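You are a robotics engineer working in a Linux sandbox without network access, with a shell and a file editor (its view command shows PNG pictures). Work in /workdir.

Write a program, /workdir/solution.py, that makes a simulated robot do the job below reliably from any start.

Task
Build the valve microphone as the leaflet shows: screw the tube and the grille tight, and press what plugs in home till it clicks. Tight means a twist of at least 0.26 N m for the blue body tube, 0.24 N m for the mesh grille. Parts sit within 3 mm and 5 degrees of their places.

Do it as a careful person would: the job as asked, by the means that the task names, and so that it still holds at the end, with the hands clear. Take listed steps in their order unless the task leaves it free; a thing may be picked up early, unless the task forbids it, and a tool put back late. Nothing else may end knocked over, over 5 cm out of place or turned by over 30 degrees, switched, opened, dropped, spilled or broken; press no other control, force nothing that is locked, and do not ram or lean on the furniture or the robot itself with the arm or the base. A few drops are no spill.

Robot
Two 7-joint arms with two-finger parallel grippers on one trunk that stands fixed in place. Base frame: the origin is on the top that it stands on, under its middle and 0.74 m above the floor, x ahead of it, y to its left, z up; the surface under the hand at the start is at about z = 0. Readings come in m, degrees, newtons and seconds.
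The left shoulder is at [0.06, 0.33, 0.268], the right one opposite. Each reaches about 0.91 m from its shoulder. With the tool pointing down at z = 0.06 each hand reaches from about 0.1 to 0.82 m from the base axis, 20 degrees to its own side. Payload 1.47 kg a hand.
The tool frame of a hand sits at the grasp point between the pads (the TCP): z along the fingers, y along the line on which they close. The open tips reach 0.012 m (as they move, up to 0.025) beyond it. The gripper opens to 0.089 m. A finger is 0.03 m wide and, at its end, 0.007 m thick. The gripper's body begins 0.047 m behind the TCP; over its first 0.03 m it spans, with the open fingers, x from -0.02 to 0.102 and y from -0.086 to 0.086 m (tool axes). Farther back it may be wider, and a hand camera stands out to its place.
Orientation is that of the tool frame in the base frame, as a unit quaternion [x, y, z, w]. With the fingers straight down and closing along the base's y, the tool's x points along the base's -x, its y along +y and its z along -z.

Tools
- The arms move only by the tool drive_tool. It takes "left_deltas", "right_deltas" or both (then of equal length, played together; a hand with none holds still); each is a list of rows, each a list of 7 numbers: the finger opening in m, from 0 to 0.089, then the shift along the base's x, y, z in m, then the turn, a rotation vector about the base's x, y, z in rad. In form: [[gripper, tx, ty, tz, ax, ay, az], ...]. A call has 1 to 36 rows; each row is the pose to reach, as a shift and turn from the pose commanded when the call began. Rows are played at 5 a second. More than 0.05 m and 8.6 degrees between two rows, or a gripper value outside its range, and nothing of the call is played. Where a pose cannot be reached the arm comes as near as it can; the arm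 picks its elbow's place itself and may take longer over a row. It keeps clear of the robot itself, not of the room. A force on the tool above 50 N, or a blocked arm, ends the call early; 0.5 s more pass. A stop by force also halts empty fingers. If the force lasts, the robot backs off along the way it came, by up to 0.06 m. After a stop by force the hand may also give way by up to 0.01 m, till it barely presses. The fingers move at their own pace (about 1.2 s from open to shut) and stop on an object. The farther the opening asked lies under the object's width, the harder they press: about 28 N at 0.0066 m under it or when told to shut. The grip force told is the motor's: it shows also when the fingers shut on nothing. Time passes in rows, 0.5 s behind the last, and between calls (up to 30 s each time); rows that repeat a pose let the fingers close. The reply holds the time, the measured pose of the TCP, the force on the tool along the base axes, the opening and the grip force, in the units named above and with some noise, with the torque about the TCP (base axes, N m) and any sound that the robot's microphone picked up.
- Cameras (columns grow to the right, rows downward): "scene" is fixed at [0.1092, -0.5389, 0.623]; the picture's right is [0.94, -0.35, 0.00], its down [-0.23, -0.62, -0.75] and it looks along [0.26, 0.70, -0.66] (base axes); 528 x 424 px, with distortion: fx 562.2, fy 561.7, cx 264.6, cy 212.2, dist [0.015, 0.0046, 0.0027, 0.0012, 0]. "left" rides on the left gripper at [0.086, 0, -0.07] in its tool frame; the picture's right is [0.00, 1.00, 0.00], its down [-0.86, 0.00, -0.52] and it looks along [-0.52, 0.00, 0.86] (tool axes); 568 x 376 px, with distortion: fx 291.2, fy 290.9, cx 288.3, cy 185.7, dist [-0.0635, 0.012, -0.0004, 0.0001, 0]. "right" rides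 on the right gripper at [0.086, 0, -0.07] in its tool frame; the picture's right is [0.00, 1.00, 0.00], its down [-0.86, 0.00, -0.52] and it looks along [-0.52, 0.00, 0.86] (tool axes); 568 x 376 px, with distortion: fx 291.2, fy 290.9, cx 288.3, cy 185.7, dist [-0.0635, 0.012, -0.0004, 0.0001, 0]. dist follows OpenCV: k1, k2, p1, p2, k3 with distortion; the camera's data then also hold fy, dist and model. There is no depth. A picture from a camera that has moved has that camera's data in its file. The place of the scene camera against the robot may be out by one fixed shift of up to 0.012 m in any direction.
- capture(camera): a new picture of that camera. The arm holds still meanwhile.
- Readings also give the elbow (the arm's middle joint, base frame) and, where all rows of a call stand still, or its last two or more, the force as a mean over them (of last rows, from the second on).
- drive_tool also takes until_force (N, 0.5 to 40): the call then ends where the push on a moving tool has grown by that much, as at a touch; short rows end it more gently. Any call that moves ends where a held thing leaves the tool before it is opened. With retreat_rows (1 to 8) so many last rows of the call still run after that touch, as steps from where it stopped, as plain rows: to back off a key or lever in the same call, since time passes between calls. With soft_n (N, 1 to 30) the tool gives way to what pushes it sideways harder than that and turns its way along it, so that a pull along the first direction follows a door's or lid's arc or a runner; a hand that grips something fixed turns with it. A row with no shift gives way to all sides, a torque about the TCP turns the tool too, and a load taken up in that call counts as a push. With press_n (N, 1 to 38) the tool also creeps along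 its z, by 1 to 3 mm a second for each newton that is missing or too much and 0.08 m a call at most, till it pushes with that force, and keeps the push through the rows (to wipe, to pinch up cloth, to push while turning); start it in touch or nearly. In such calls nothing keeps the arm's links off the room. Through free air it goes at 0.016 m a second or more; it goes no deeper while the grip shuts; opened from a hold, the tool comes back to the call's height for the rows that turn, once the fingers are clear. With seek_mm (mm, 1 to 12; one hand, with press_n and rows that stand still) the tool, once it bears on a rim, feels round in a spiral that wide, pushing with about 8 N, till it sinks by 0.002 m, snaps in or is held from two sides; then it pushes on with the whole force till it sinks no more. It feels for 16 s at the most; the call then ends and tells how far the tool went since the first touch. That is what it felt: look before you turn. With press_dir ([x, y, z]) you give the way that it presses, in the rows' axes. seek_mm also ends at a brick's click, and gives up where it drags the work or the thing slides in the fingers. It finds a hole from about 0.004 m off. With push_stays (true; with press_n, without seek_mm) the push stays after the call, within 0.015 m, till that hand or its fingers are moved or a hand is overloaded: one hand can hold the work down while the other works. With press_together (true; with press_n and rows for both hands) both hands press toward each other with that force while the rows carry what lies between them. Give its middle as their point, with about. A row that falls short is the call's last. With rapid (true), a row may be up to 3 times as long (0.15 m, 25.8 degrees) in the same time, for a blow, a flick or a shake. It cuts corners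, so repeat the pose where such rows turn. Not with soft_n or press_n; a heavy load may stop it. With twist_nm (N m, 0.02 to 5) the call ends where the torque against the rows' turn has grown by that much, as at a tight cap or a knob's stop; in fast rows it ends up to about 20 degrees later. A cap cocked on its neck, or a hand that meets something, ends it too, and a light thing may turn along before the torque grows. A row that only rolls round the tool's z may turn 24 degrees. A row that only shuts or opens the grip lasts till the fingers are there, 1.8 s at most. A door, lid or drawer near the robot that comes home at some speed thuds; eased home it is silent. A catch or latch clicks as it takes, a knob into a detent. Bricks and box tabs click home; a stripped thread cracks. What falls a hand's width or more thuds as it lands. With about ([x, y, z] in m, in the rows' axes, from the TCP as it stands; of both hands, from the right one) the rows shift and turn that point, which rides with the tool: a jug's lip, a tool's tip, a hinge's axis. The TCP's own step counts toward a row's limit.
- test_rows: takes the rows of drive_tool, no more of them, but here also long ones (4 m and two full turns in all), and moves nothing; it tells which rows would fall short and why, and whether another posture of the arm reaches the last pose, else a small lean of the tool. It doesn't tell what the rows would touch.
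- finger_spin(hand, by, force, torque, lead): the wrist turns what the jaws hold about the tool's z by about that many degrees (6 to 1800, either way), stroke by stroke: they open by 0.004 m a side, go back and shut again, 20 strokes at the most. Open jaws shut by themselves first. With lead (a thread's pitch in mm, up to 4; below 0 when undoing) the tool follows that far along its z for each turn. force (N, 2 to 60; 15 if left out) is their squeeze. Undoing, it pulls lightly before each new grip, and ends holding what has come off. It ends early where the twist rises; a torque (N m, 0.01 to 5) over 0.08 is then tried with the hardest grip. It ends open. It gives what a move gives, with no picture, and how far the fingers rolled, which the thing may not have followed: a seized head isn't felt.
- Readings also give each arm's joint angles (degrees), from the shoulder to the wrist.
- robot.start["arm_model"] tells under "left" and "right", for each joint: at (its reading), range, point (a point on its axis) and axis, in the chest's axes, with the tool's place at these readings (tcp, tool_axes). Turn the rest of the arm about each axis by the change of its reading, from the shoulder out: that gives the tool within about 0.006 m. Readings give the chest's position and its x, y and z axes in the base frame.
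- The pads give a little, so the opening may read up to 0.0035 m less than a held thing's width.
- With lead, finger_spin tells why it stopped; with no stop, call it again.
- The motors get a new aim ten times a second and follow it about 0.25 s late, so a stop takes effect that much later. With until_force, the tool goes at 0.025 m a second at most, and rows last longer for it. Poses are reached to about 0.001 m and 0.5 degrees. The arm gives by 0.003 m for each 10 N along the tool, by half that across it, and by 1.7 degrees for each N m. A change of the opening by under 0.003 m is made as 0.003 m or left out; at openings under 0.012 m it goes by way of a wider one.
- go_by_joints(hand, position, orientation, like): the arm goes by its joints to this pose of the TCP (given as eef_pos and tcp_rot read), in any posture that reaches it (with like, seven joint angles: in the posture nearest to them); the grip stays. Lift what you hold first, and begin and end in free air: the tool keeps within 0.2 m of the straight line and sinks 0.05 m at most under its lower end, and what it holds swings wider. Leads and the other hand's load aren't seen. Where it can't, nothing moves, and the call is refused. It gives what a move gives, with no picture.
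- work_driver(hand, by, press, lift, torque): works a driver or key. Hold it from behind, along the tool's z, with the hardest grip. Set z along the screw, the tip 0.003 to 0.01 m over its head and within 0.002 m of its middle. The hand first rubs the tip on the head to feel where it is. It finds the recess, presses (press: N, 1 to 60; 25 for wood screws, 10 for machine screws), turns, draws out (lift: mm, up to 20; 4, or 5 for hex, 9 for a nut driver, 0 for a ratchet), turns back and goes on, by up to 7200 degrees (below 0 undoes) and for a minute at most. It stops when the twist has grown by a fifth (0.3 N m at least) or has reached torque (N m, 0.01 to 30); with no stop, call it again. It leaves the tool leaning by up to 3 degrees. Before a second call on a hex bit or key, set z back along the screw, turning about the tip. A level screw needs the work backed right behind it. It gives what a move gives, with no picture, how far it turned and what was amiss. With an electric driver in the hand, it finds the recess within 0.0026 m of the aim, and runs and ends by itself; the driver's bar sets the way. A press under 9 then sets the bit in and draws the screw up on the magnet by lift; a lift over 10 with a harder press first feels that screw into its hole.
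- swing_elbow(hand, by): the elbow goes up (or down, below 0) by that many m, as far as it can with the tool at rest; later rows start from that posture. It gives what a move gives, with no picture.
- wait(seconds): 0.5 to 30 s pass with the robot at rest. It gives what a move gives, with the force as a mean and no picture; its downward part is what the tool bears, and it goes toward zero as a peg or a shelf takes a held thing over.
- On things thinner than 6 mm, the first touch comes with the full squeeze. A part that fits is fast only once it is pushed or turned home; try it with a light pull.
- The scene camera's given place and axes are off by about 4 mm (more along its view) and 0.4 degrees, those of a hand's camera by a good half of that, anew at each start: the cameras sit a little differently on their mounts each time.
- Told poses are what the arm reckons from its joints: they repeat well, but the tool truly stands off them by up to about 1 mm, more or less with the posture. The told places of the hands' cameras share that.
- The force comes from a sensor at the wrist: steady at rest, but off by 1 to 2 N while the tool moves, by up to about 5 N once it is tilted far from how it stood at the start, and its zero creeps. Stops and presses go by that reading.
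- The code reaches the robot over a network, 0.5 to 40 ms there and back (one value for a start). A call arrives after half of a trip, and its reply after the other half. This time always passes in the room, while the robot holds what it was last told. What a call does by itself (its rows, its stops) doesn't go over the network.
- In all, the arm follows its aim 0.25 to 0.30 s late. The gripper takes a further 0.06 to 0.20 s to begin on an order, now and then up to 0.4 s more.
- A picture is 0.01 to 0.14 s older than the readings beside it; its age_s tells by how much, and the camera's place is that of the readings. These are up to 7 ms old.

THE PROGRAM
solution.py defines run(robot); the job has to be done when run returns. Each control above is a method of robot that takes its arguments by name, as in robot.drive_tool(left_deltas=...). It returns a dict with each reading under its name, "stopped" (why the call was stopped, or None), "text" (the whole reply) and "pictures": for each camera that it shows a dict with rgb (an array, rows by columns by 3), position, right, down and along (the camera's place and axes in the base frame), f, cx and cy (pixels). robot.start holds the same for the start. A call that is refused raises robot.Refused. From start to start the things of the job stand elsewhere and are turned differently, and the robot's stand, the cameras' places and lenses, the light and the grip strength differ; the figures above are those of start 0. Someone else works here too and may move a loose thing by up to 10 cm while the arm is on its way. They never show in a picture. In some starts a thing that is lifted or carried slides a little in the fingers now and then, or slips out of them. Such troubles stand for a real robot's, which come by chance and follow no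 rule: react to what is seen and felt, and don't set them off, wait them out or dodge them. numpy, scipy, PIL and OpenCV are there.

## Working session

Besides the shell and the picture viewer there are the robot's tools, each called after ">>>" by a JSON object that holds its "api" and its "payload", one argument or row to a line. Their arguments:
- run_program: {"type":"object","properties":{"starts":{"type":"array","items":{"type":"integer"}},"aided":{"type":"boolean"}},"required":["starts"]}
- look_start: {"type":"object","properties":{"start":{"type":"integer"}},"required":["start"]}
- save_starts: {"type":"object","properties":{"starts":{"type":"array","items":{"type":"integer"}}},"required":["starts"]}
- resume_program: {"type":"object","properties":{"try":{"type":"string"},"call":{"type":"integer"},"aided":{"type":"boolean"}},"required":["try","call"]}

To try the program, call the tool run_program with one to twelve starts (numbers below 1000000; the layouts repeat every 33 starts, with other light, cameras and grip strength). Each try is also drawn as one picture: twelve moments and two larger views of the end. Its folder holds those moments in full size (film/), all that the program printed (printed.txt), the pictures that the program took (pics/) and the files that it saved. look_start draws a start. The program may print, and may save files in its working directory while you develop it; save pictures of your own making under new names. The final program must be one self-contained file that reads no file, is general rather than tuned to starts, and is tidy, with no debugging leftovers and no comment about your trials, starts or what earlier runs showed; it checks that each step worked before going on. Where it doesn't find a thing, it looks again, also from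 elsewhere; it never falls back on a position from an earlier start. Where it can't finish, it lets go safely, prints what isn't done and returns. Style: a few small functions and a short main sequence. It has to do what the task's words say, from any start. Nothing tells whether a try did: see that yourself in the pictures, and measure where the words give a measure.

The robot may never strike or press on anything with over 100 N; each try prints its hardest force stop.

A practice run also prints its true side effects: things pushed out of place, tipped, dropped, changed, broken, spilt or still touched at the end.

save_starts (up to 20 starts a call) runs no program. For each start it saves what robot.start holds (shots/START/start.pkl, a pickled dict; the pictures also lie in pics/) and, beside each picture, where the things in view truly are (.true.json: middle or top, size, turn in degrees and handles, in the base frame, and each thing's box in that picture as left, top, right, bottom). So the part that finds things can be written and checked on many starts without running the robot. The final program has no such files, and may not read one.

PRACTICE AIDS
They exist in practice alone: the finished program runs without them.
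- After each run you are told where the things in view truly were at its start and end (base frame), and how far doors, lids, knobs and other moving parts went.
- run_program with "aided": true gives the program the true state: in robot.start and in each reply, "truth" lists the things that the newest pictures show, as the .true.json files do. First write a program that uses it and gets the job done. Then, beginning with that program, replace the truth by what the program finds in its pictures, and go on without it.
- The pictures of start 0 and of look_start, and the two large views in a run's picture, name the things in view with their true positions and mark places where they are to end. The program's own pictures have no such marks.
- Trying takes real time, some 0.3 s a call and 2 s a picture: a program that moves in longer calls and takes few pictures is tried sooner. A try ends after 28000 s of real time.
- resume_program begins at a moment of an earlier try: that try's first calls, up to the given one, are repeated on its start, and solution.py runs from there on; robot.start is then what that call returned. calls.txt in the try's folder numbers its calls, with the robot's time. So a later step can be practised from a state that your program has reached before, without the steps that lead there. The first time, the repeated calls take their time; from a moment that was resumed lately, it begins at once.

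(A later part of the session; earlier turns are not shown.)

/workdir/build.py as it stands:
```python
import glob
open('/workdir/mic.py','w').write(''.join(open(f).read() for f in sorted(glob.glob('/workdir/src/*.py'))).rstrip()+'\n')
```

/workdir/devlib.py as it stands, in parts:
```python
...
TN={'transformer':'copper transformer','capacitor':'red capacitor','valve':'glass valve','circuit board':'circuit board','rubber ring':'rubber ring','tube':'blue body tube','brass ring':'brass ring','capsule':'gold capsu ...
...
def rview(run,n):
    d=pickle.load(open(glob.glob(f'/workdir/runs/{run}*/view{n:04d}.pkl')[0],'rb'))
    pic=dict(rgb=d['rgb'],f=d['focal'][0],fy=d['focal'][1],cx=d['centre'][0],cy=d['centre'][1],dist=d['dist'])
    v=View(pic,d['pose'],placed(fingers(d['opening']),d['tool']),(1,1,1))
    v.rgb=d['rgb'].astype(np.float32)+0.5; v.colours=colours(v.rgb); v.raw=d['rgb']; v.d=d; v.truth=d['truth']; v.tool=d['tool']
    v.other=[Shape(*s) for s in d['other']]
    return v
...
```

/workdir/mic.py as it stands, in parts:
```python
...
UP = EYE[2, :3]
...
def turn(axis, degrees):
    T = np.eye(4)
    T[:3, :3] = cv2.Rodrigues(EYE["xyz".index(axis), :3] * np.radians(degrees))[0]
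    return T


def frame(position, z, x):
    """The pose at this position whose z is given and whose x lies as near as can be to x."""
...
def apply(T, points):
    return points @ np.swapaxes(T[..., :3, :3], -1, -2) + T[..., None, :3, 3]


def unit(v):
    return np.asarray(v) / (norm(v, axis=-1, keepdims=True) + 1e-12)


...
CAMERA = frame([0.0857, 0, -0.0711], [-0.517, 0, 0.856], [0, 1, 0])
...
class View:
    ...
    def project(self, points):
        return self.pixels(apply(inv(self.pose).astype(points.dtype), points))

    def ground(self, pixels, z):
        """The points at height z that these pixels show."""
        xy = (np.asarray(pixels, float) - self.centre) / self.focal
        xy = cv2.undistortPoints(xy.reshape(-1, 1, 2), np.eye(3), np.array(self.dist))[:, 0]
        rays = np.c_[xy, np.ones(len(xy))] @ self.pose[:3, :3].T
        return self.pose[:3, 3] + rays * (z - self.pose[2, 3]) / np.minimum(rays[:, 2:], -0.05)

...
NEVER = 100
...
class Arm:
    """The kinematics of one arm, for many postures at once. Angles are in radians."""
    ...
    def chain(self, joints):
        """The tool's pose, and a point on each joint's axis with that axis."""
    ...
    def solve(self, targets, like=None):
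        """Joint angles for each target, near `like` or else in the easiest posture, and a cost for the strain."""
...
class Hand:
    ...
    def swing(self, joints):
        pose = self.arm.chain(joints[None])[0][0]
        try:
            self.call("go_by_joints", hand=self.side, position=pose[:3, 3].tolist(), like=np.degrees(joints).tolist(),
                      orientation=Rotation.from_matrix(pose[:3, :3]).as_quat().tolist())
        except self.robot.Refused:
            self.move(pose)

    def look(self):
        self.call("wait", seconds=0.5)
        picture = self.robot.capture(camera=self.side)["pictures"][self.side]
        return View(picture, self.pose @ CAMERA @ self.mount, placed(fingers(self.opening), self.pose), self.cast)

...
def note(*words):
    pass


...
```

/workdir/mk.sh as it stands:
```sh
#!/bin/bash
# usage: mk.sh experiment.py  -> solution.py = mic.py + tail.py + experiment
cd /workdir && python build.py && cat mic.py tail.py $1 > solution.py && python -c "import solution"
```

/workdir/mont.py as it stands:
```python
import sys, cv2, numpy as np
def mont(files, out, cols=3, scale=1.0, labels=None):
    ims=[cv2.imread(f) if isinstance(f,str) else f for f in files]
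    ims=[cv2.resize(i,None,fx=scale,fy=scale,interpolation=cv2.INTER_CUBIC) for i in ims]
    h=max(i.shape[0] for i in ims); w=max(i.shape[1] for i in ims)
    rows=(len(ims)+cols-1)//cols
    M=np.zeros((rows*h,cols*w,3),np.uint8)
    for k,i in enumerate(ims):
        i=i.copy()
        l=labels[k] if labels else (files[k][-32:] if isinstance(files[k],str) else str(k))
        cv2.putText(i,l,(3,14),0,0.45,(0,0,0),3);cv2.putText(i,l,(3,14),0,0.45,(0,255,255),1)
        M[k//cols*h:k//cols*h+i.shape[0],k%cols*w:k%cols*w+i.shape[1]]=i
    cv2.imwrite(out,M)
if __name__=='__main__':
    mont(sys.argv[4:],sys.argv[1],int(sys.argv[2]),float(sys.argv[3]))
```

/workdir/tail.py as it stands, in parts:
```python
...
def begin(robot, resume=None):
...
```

View /workdir/runs/012_start0/film.png

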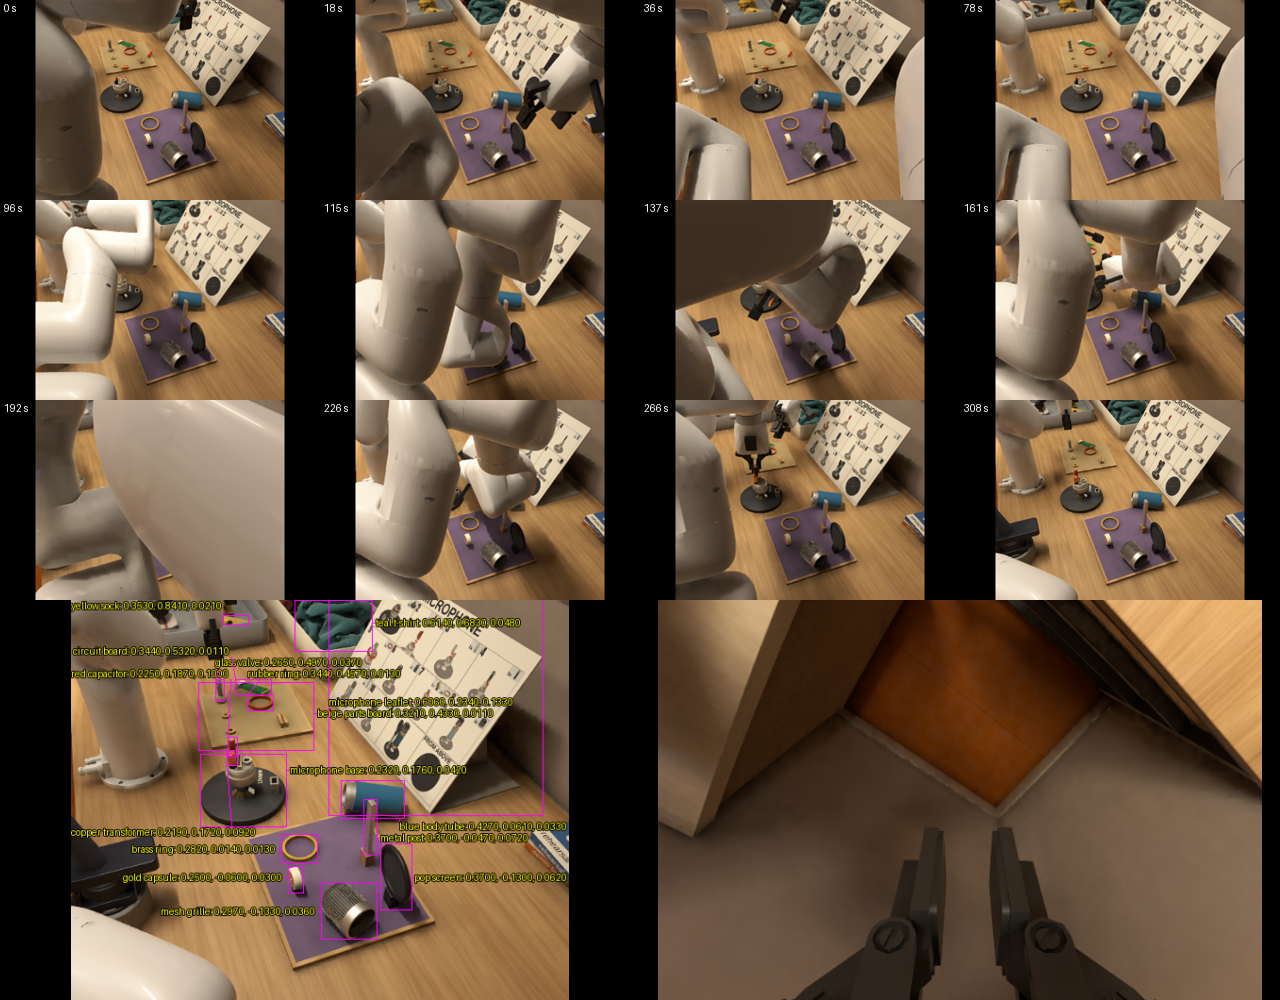

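```bash
cd /workdir && sed -n '/^== CHECKPOINT 157/,/#170/p' runs/012_start0/log.txt | cut -c1-200; grep "#19[0-4]" runs/012_start0/log.txt | cut -c1-200;  grep "#15[0-7]" runs/012_start0/log.txt | cut -c1-200; python - <<'EOF'
import json,glob
names={}
for f in glob.glob('shots/*/pics/*.true.json'):
    d=json.load(open(f)); d=d if isinstance(d,list) else d.get('things',d)
    for t in d:
        names.setdefault(t['name'],[]).append((f.split('/')[1],t.get('centre'),t.get('size')))
for n,v in names.items(): print(n,len(v),v[0])
EOF
```

```text
== CHECKPOINT 157 held cpu=38
seat capacitor [0. 0. 0.]
  #158 t=241.5 go_by_joints hand=right -> p=[321.1 158.5 220.3] F=[-0.2 -1.1  1.2] M=[0.   0.03 0.07] w=10.9 g=18.8 q=[ 33.  14.   8. 122. -95. -33. -79.] 
  #159 REFUSED go_by_joints {'hand': 'right'}: it found no way there; nothing moved
  #160 t=243.8 drive_tool right_deltas=9x[  3.5   99.64  62.78  33.35   6.21  18.93 -51.12] -> p=[420.4 221.8 253.2] F=[-0.2 -1.   1.3] M=[0.04 0.11 0.17] w=10.9 g=19.0 
  #161 REFUSED go_by_joints {'hand': 'right'}: it found no way there; nothing moved
  #162 t=245.6 drive_tool right_deltas=9x[   3.5  -163.93  -42.7   -33.2     5.03   28.    -46.37] -> p=[304.8 190.9 229.9] F=[ 0.1 -0.5  0.9] M=[0.06 0.11 0.1 ] w=10.9 g=18.7 right hand out of reach,
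  #163 REFUSED go_by_joints {'hand': 'right'}: it found no way there; nothing moved
  #164 t=246.4 drive_tool right_deltas=11x[  3.5  -80.45  -1.7   -9.9   -8.22  38.45 -51.45] -> p=[305.2 191.7 229.9] F=[ 0.2 -0.5  0.8] M=[0.08 0.1  0.11] w=10.9 g=18.7 right hand out of reach, appro
  #165 REFUSED go_by_joints {'hand': 'right'}: it found no way there; nothing moved
  #166 t=247.1 drive_tool right_deltas=11x[  3.5  -80.85  -2.5  -61.4   -8.1   38.68 -51.44] -> p=[305.2 191.6 229.9] F=[ 0.1 -0.6  0.9] M=[0.08 0.1  0.11] w=10.9 g=19.5 right hand out of reach, appro
  #167 t=250.2 go_by_joints hand=left -> p=[274.3 476.2 278.2] F=[0.2 0.1 0.1] M=[-0.01  0.02 -0.02] w=22.8 g=0.2 q=[-65. -30.  13. 135.  19.  94.  80.] 
  #168 t=252.5 go_by_joints hand=left -> p=[306.7 383.8 237. ] F=[ 0.2  0.4 -0.3] M=[-0.06  0.03 -0.04] w=22.8 g=0.0 q=[-43. -12.   8. 132.  23. 100.   1.] 
  #169 t=255.5 go_by_joints hand=left -> p=[338.4 291.7 195.8] F=[ 0.5  1.1 -0.4] M=[-0.12  0.05  0.04] w=22.8 g=0.0 q=[-17.  12.   1. 121.  27. 107. -75.] 
  #170 t=256.5 wait seconds=0.5 -> p=[305.2 191.7 229.9] F=[ 0.2  -0.5   1.01] M=[0.08 0.1  0.12] w=10.9 g=19.1 
  #190 t=292.3 wait seconds=0.5 -> p=[222.1 188.8 197.8] F=[0.16 0.46 0.22] M=[-0.07  0.03  0.  ] w=18.0 g=0.1 
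  #191 capture left
  #192 t=294.4 go_by_joints hand=right -> p=[228.6 -64.2 238.4] F=[-0.2  0.8  0.1] M=[-0.12 -0.02 -0.01] w=17.7 g=0.0 q=[ 76. -34. -10. 146. -18.  67. -21.] 
  #193 t=296.1 go_by_joints hand=right -> p=[ 233.9 -317.3  278.8] F=[0.1 0.5 0.1] M=[-0.06  0.01 -0.01] w=17.7 g=0.0 q=[ 64. -84. -19. 156. -32. 105. -58.] 
  #194 t=298.0 go_by_joints hand=right -> p=[ 240.8 -569.3  320. ] F=[-0.1  0.4  0.2] M=[-0.05 -0.01  0.  ] w=17.7 g=0.1 q=[  45.  -80.  -42.  126.  -49.  119. -120.] the right upper arm leant on some
  #150 t=230.1 drive_tool right_deltas=3x[3.5 0.  0.  0.  0.  0.  0. ] -> p=[320.6 159.   90.6] F=[-0.11 -1.06  1.07] M=[0.   0.03 0.12] w=10.9 g=19.3 
  #151 t=231.7 drive_tool left_deltas=3x[22.9  0.   0.   0.   0.   0.   0. ] -> p=[335.7 203.   75.4] F=[ 0.5   0.83 -0.42] M=[-0.13  0.07  0.06] w=22.8 g=0.0 
  #152 t=233.4 drive_tool left_deltas=6x[22.9  39.59 26.14 36.73  0.    0.    0.  ] -> p=[375.4 229.3 112.3] F=[ 0.2  0.9 -0.3] M=[-0.11  0.02  0.07] w=22.8 g=0.0 
  #153 t=234.4 wait seconds=0.5 -> p=[320.7 158.9  90.6] F=[-0.04 -1.1   1.03] M=[0.01 0.03 0.09] w=10.9 g=19.2 
  #154 capture right
  #155 t=236.8 go_by_joints hand=left -> p=[330.9 342.8 181.7] F=[ 0.3  0.2 -0.2] M=[-0.04  0.02 -0.03] w=22.8 g=0.1 q=[-31. -12.   8. 140.  24.  84.  90.] 
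  #156 t=238.2 go_by_joints hand=left -> p=[285.4 455.5 250.1] F=[ 0.5 -0.4  0.1] M=[ 0.06  0.06 -0.04] w=22.8 g=0.0 q=[-60. -34.  14. 142.  21.  87. 123.] 
  #157 t=239.7 go_by_joints hand=left -> p=[241.  569.6 319.9] F=[ 0.2 -0.4  0.1] M=[ 0.03  0.01 -0.01] w=22.8 g=0.1 q=[-91. -41.  26. 133.  17.  85. 162.] 
microphone base 120 ('3', [0.224, -0.049, 0.042], [0.15, 0.15, 0.084])
rubber ring 120 ('3', [0.328, 0.199, 0.013], [0.055, 0.055, 0.007])
brass ring 117 ('3', [0.254, -0.203, 0.013], [0.056, 0.056, 0.007])
copper transformer 117 ('3', [0.457, 0.247, 0.007], [0.014, 0.014, 0.029])
red capacitor 117 ('3', [0.234, 0.107, 0.014], [0.011, 0.011, 0.043])
glass valve 108 ('3', [0.261, 0.341, 0.008], [0.016, 0.016, 0.056])
circuit board 120 ('3', [0.424, 0.14, 0.009], [0.03, 0.012, 0.096])
blue body tube 120 ('3', [0.393, -0.061, 0.026], [0.052, 0.052, 0.096])
gold capsule 114 ('3', [0.272, -0.336, 0.015], [0.032, 0.012, 0.041])
mesh grille 111 ('3', [0.271, -0.496, 0.027], [0.054, 0.054, 0.066])
metal post 120 ('3', [0.37, -0.297, 0.072], [0.014, 0.008, 0.125])
pop screen 120 ('3', [0.37, -0.38, 0.062], [0.082, 0.015, 0.105])
microphone leaflet 120 ('3', [0.596, 0.016, 0.133], [0.42, 0.193, 0.265])
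beige parts board 114 ('3', [0.31, 0.185, 0.011], [0.21, 0.21, 0.021])
purple parts board 120 ('3', [0.31, -0.305, 0.017], [0.25, 0.21, 0.033])
cassette case 93 ('39', [0.663, -0.404, 0.026], [0.109, 0.07, 0.017])
teal t-shirt 48 ('33', [0.614, 0.682, 0.048], None)
yellow sock 6 ('19', [0.353, 0.84, 0.021], None)
```

```bash
cd /workdir && export OMP_NUM_THREADS=1 OPENBLAS_NUM_THREADS=1 && cat > e2.py <<'EOF'


def run(robot):
    bench = begin(robot)
    for hand in bench.hands:
        hand.other.swing(np.radians([0, -10, 0, 110, 0, 60, 0]))
        s = hand.sign
        for at, way in (([0.5, 0.3 * s, 0.55], [-0.8, 0.5 * s, -0.6]), ([0.45, 0.1 * s, 0.6], [-0.2, 1 * s, -0.6]), ([0.45, 0.35 * s, 0.55], [-0.8, 0.8 * s, -0.6]), ([0.3, 0.3 * s, 0.6], [1, 0.3 * s, -0.5])):
            T = frame(at, way, np.cross([0, 0, -1], way)) 
            options = np.array([T @ turn('z', r) @ inv(CAMERA) for r in (0, 90, 180, 270)])
            q, strain = hand.arm.solve(options)
            note(strain)
            if strain.min() < NEVER:
                hand.swing(q[strain.argmin()])
                hand.look()
EOF
./mk.sh e2.py
```

```text
(no output)
```

>>> {"api": "run_program", "payload": {
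  "starts": [0],
  "aided": true
}}

```text
start 0: the program ran to its end; ended at 36 s after 26 calls; force stops 0; side effects: none; picture: runs/013_start0/film.png
truly, at the start (base frame, m): microphone base middle [0.232, 0.176, 0.042], turned 75.0 degrees; rubber ring middle [0.344, 0.457, 0.013], turned 27.0 degrees; brass ring middle [0.282, 0.014, 0.013], turned 2.0 degrees; copper transformer middle [0.288, 0.342, 0.016], turned 74.0 degrees; red capacitor middle [0.413, 0.397, 0.014], turned 138.0 degrees; glass valve middle [0.265, 0.497, 0.037], turned -94.0 degrees; circuit board middle [0.344, 0.532, 0.011], turned -149.0 degrees; blue body tube middle [0.427, 0.061, 0.033], turned -21.0 degrees; gold capsule middle [0.25, -0.06, 0.03], turned -90.0 degrees; mesh grille middle [0.297, -0.133, 0.036], turned 119.0 degrees; metal post middle [0.37, -0.047, 0.072], turned -90.0 degrees; pop screen middle [0.37, -0.13, 0.062], turned -90.0 degrees; purple parts board middle [0.31, -0.055, 0.017], turned -90.0 degrees; microphone leaflet middle [0.606, 0.234, 0.133], turned -87.0 degrees; beige parts board middle [0.321, 0.433, 0.011], turned -94.0 degrees; teal t-shirt middle [0.614, 0.683, 0.048], its own corners (two of the hem, then the upper outer ends) [[0.52, 0.674, 0.008], [0.624, 0.702, 0.006], [0.533, 0.554, 0.016], [0.545, 0.742, 0.005]], the middle of its top edge [0.724, 0.65, 0.009], 12% lying open
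truly, at the end (base frame, m): microphone base middle [0.232, 0.176, 0.042], turned 75.0 degrees; rubber ring middle [0.344, 0.457, 0.013], turned 27.0 degrees; brass ring middle [0.282, 0.014, 0.013], turned 2.0 degrees; copper transformer middle [0.288, 0.342, 0.016], turned 74.0 degrees; red capacitor middle [0.413, 0.397, 0.014], turned 138.0 degrees; glass valve middle [0.265, 0.497, 0.037], turned -94.0 degrees; circuit board middle [0.344, 0.532, 0.011], turned -149.0 degrees; blue body tube middle [0.427, 0.061, 0.033], turned -21.0 degrees; gold capsule middle [0.25, -0.06, 0.03], turned -90.0 degrees; mesh grille middle [0.297, -0.133, 0.036], turned 119.0 degrees; metal post middle [0.37, -0.047, 0.072], turned -90.0 degrees; pop screen middle [0.37, -0.13, 0.062], turned -90.0 degrees; microphone leaflet middle [0.606, 0.234, 0.133], turned -87.0 degrees
```

```bash
cd /workdir && export OMP_NUM_THREADS=1 OPENBLAS_NUM_THREADS=1 && cat > t25.py <<'EOF'
from devlib import *
ims=[];tr={}
for f in sorted(glob.glob('runs/013_start0/view*.pkl')):
    v=rview('013',int(f[-8:-4])); im=(255*(v.raw[...,::-1]/255.)**0.6).astype(np.uint8); tr.update(v.truth)
    up=v.pose[:3,:3].T@UP; k=int(np.round(np.arctan2(up[0],-up[1])/(np.pi/2)))%4
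    ims.append(np.ascontiguousarray(np.rot90(im,k))); print(f,v.d['side'],v.pose[:3,3],k)
mont(ims,'v/a.png',4,0.85)
for n,t in tr.items():
    if n not in TN.values(): print(n,t['centre'],t.get('size'),t.get('yaw'))
EOF
python t25.py
```

```text
runs/013_start0/view0004.pkl left [0.5  0.3  0.55] 2
runs/013_start0/view0007.pkl left [0.45 0.1  0.6 ] 3
runs/013_start0/view0010.pkl left [0.45 0.35 0.55] 2
runs/013_start0/view0013.pkl left [0.3 0.3 0.6] 2
runs/013_start0/view0017.pkl right [ 0.5  -0.3   0.55] 2
runs/013_start0/view0020.pkl right [ 0.45 -0.1   0.6 ] 1
runs/013_start0/view0023.pkl right [ 0.45 -0.35  0.55] 2
runs/013_start0/view0026.pkl right [ 0.3 -0.3  0.6] 2
cassette case [0.665, -0.15, 0.009] [0.109, 0.07, 0.017] -84.0
microphone leaflet [0.606, 0.234, 0.133] [0.42, 0.193, 0.265] -87.0
```

View /workdir/v/a.png

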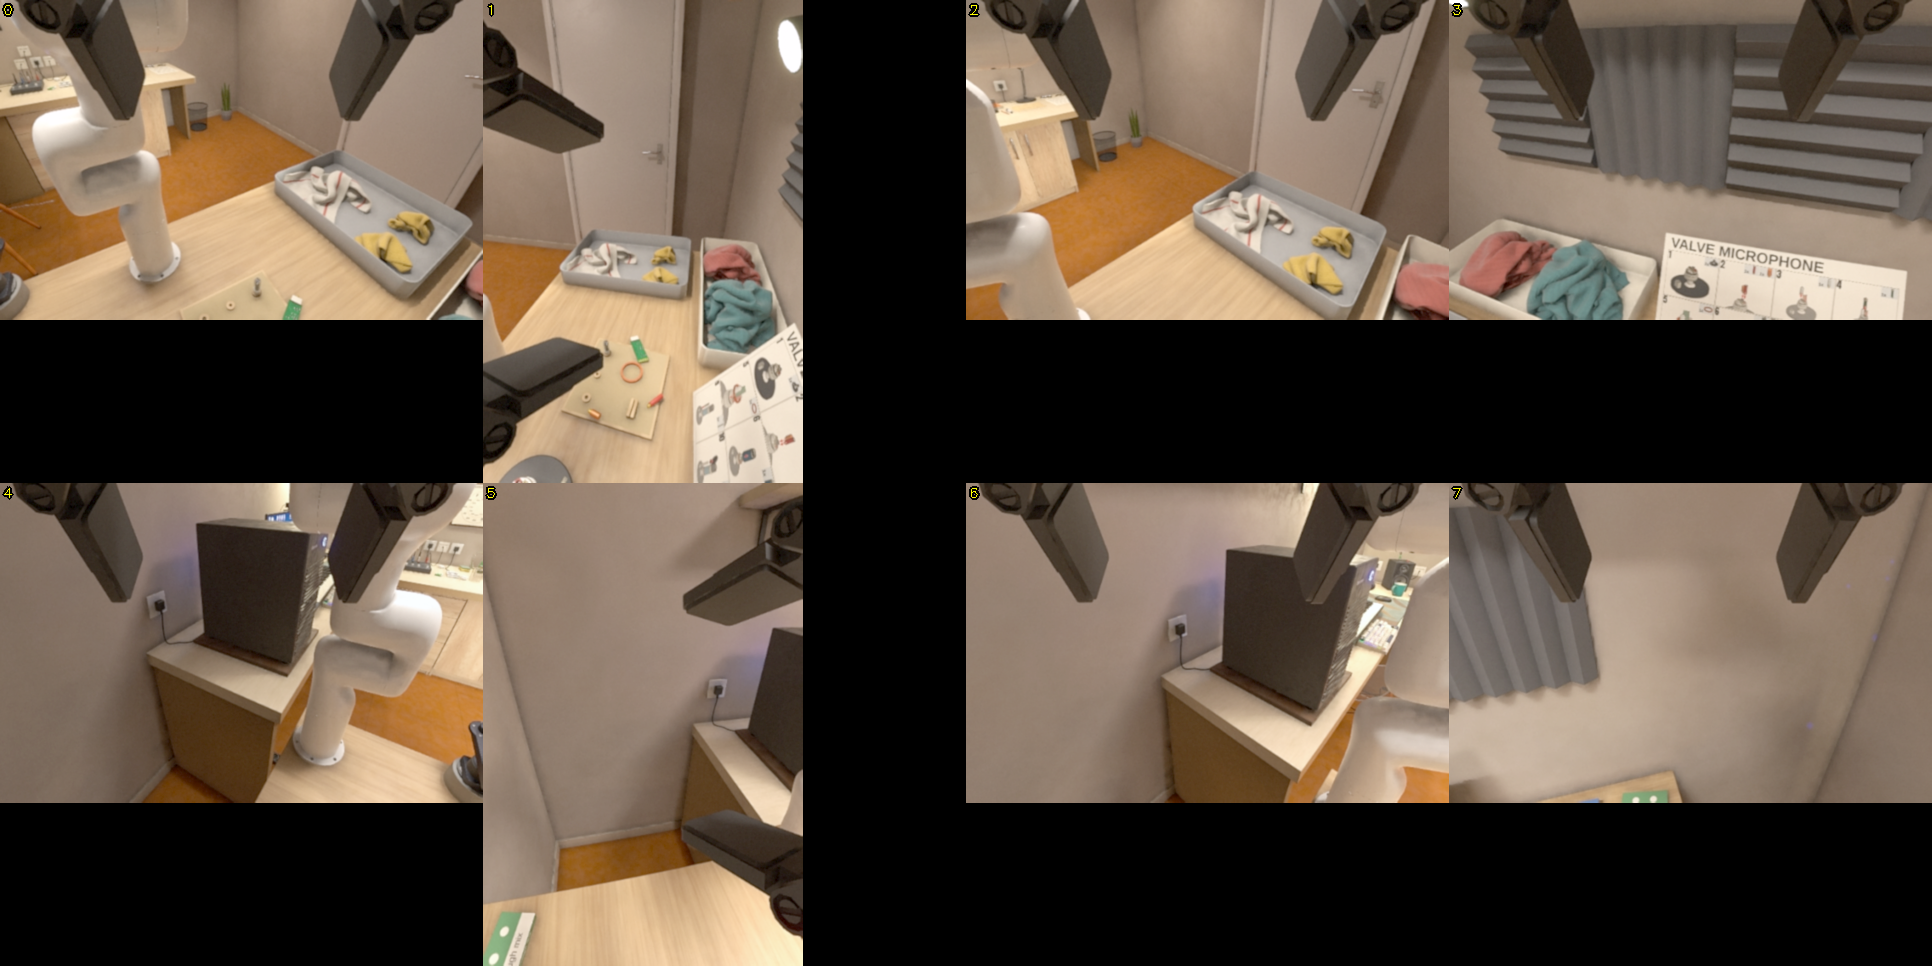

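```bash
cd /workdir && export OMP_NUM_THREADS=1 OPENBLAS_NUM_THREADS=1 && cat > t25.py <<'EOF'
from devlib import *
def ray(v,px):
    xy=cv2.undistortPoints(((np.array(px,float)-v.centre)/v.focal).reshape(1,1,2),np.eye(3),np.array(v.dist))[0,0]
    return v.pose[:3,3],unit(v.pose[:3,:3]@np.r_[xy,1])
def tri(rs):
    A=sum(np.eye(3)-np.outer(d,d) for p,d in rs); b=sum((np.eye(3)-np.outer(d,d))@p for p,d in rs); return np.linalg.solve(A,b)
a,b=rview('013',17),rview('013',23)
f=lambda x,y:(567-x/0.85,375-(y-483)/0.85)
for n,p,q in (('tower bottom',(287,668),(1311-966,712)),('tower top',(312,536),(1349-966,570)),('tower top far',(197,523),(1226-966,550)),('desk corner',(278,712),(1297-966,767)),('desk wall',(149,652),(1163-966,676)),('socket',(157,604),(1178-966,628))):
    print(n,tri([ray(a,f(*p)),ray(b,f(*q))]))
print('desk corner on z=0', a.ground([f(278,712),f(149,652)],0.0), a.ground([f(287,668)],0.02))
st=pickle.load(open('shots/0/start.pkl','rb'))
for h in ('left','right'):
    arm=Arm(st['arm_model'][h],np.array(st['chest position'])); print(arm.chain(np.zeros((1,7)))[1][0], arm.chain(np.zeros((1,7)))[2][0],arm.chain(np.zeros((1,7)))[0][0,:3,3])
import json
ys={}
for s in range(40):
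    st=pickle.load(open(f'shots/{s}/start.pkl','rb'))
    print(s,np.array(st['left_eef_pos']),np.array(st['right_eef_pos']),np.array(st['right_elbow']),np.array(st['pictures']['scene']['position'])) if s<8 else 0
EOF
python t25.py
```

```text
tower bottom [-0.3  -0.55 -0.09]
tower top [-0.6  -0.62  0.37]
tower top far [-0.07 -0.79  0.47]
desk corner [-0.02 -0.47 -0.04]
desk wall [ 0.05 -0.95  0.05]
socket [-0.06 -0.99  0.19]
desk corner on z=0 [[ 0.02 -0.46  0.  ]
 [ 0.   -1.02  0.  ]] [[-0.16 -0.51  0.02]]
[[ 0.06  0.33  0.27]
 [ 0.06  0.33  0.27]
 [ 0.06  0.33  0.56]
 [ 0.11  0.33  0.56]
 [ 0.04  0.33  0.9 ]
 [ 0.04  0.33  0.9 ]
 [-0.04  0.33  1.  ]] [[ 0.  0. -1.]
 [-0.  1.  0.]
 [ 0.  0. -1.]
 [-0.  1. -0.]
 [-0. -0. -1.]
 [-0.  1. -0.]
 [-0.  0. -1.]] [-0.04  0.33  1.15]
[[ 0.06 -0.33  0.27]
 [ 0.06 -0.33  0.27]
 [ 0.06 -0.33  0.56]
 [ 0.11 -0.33  0.56]
 [ 0.04 -0.33  0.9 ]
 [ 0.04 -0.33  0.9 ]
 [-0.04 -0.33  1.  ]] [[ 0.  0.  1.]
 [-0.  1.  0.]
 [-0. -0.  1.]
 [-0.  1.  0.]
 [ 0. -0.  1.]
 [-0.  1.  0.]
 [-0.  0.  1.]] [-0.04 -0.33  1.15]
0 [0.36 0.54 0.36] [0.39 0.07 0.33] [ 0.12 -0.26  0.55] [ 0.11 -0.54  0.62]
1 [0.39 0.25 0.35] [ 0.45 -0.11  0.26] [ 0.08 -0.32  0.56] [0.02 0.1  1.05]
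2 [0.39 0.51 0.28] [0.46 0.01 0.28] [ 0.14 -0.27  0.55] [ 0.06 -0.04  1.07]
3 [0.38 0.09 0.31] [ 0.34 -0.2   0.35] [ 0.01 -0.47  0.53] [-0.07 -0.1   1.05]
4 [0.44 0.49 0.3 ] [0.46 0.03 0.35] [ 0.15 -0.26  0.54] [-0.04  1.02  0.34]
5 [0.44 0.13 0.25] [ 0.41 -0.21  0.29] [ 0.07 -0.47  0.53] [-0.09  0.1   1.01]
6 [0.39 0.03 0.29] [ 0.41 -0.34  0.27] [ 0.01 -0.19  0.53] [-0.09 -0.01  0.78]
7 [0.43 0.18 0.3 ] [ 0.37 -0.13  0.36] [ 0.04 -0.4   0.56] [-0.06 -0.06  1.02]
```

```bash
cd /workdir && export OMP_NUM_THREADS=1 OPENBLAS_NUM_THREADS=1 && cat > t25.py <<'EOF'
from devlib import *
ims=[]
for r,n in (('013',17),('013',4),('011',55),('009',59)):
    v=rview(r,n); im=(255*(v.raw[...,::-1]/255.)**0.6).astype(np.uint8)
    for p in ([0,0,0],[0.06,0,0],[0,0,0.1],[0,0,0.2],[0.06,-0.33,0],[0.06,0.33,0]):
        if apply(inv(v.pose),np.array([p]))[0,2]>0: cv2.circle(im,tuple(int(x) for x in v.project(np.array([p],float))[0]),3,(0,255,0),-1)
    ims.append(im)
ims+= [cv2.imread(f'shots/{s}/pics/000_scene.png') for s in (4,6)]
mont(ims,'v/a.png',3,1)
EOF
python t25.py
```

```text
(no output)
```

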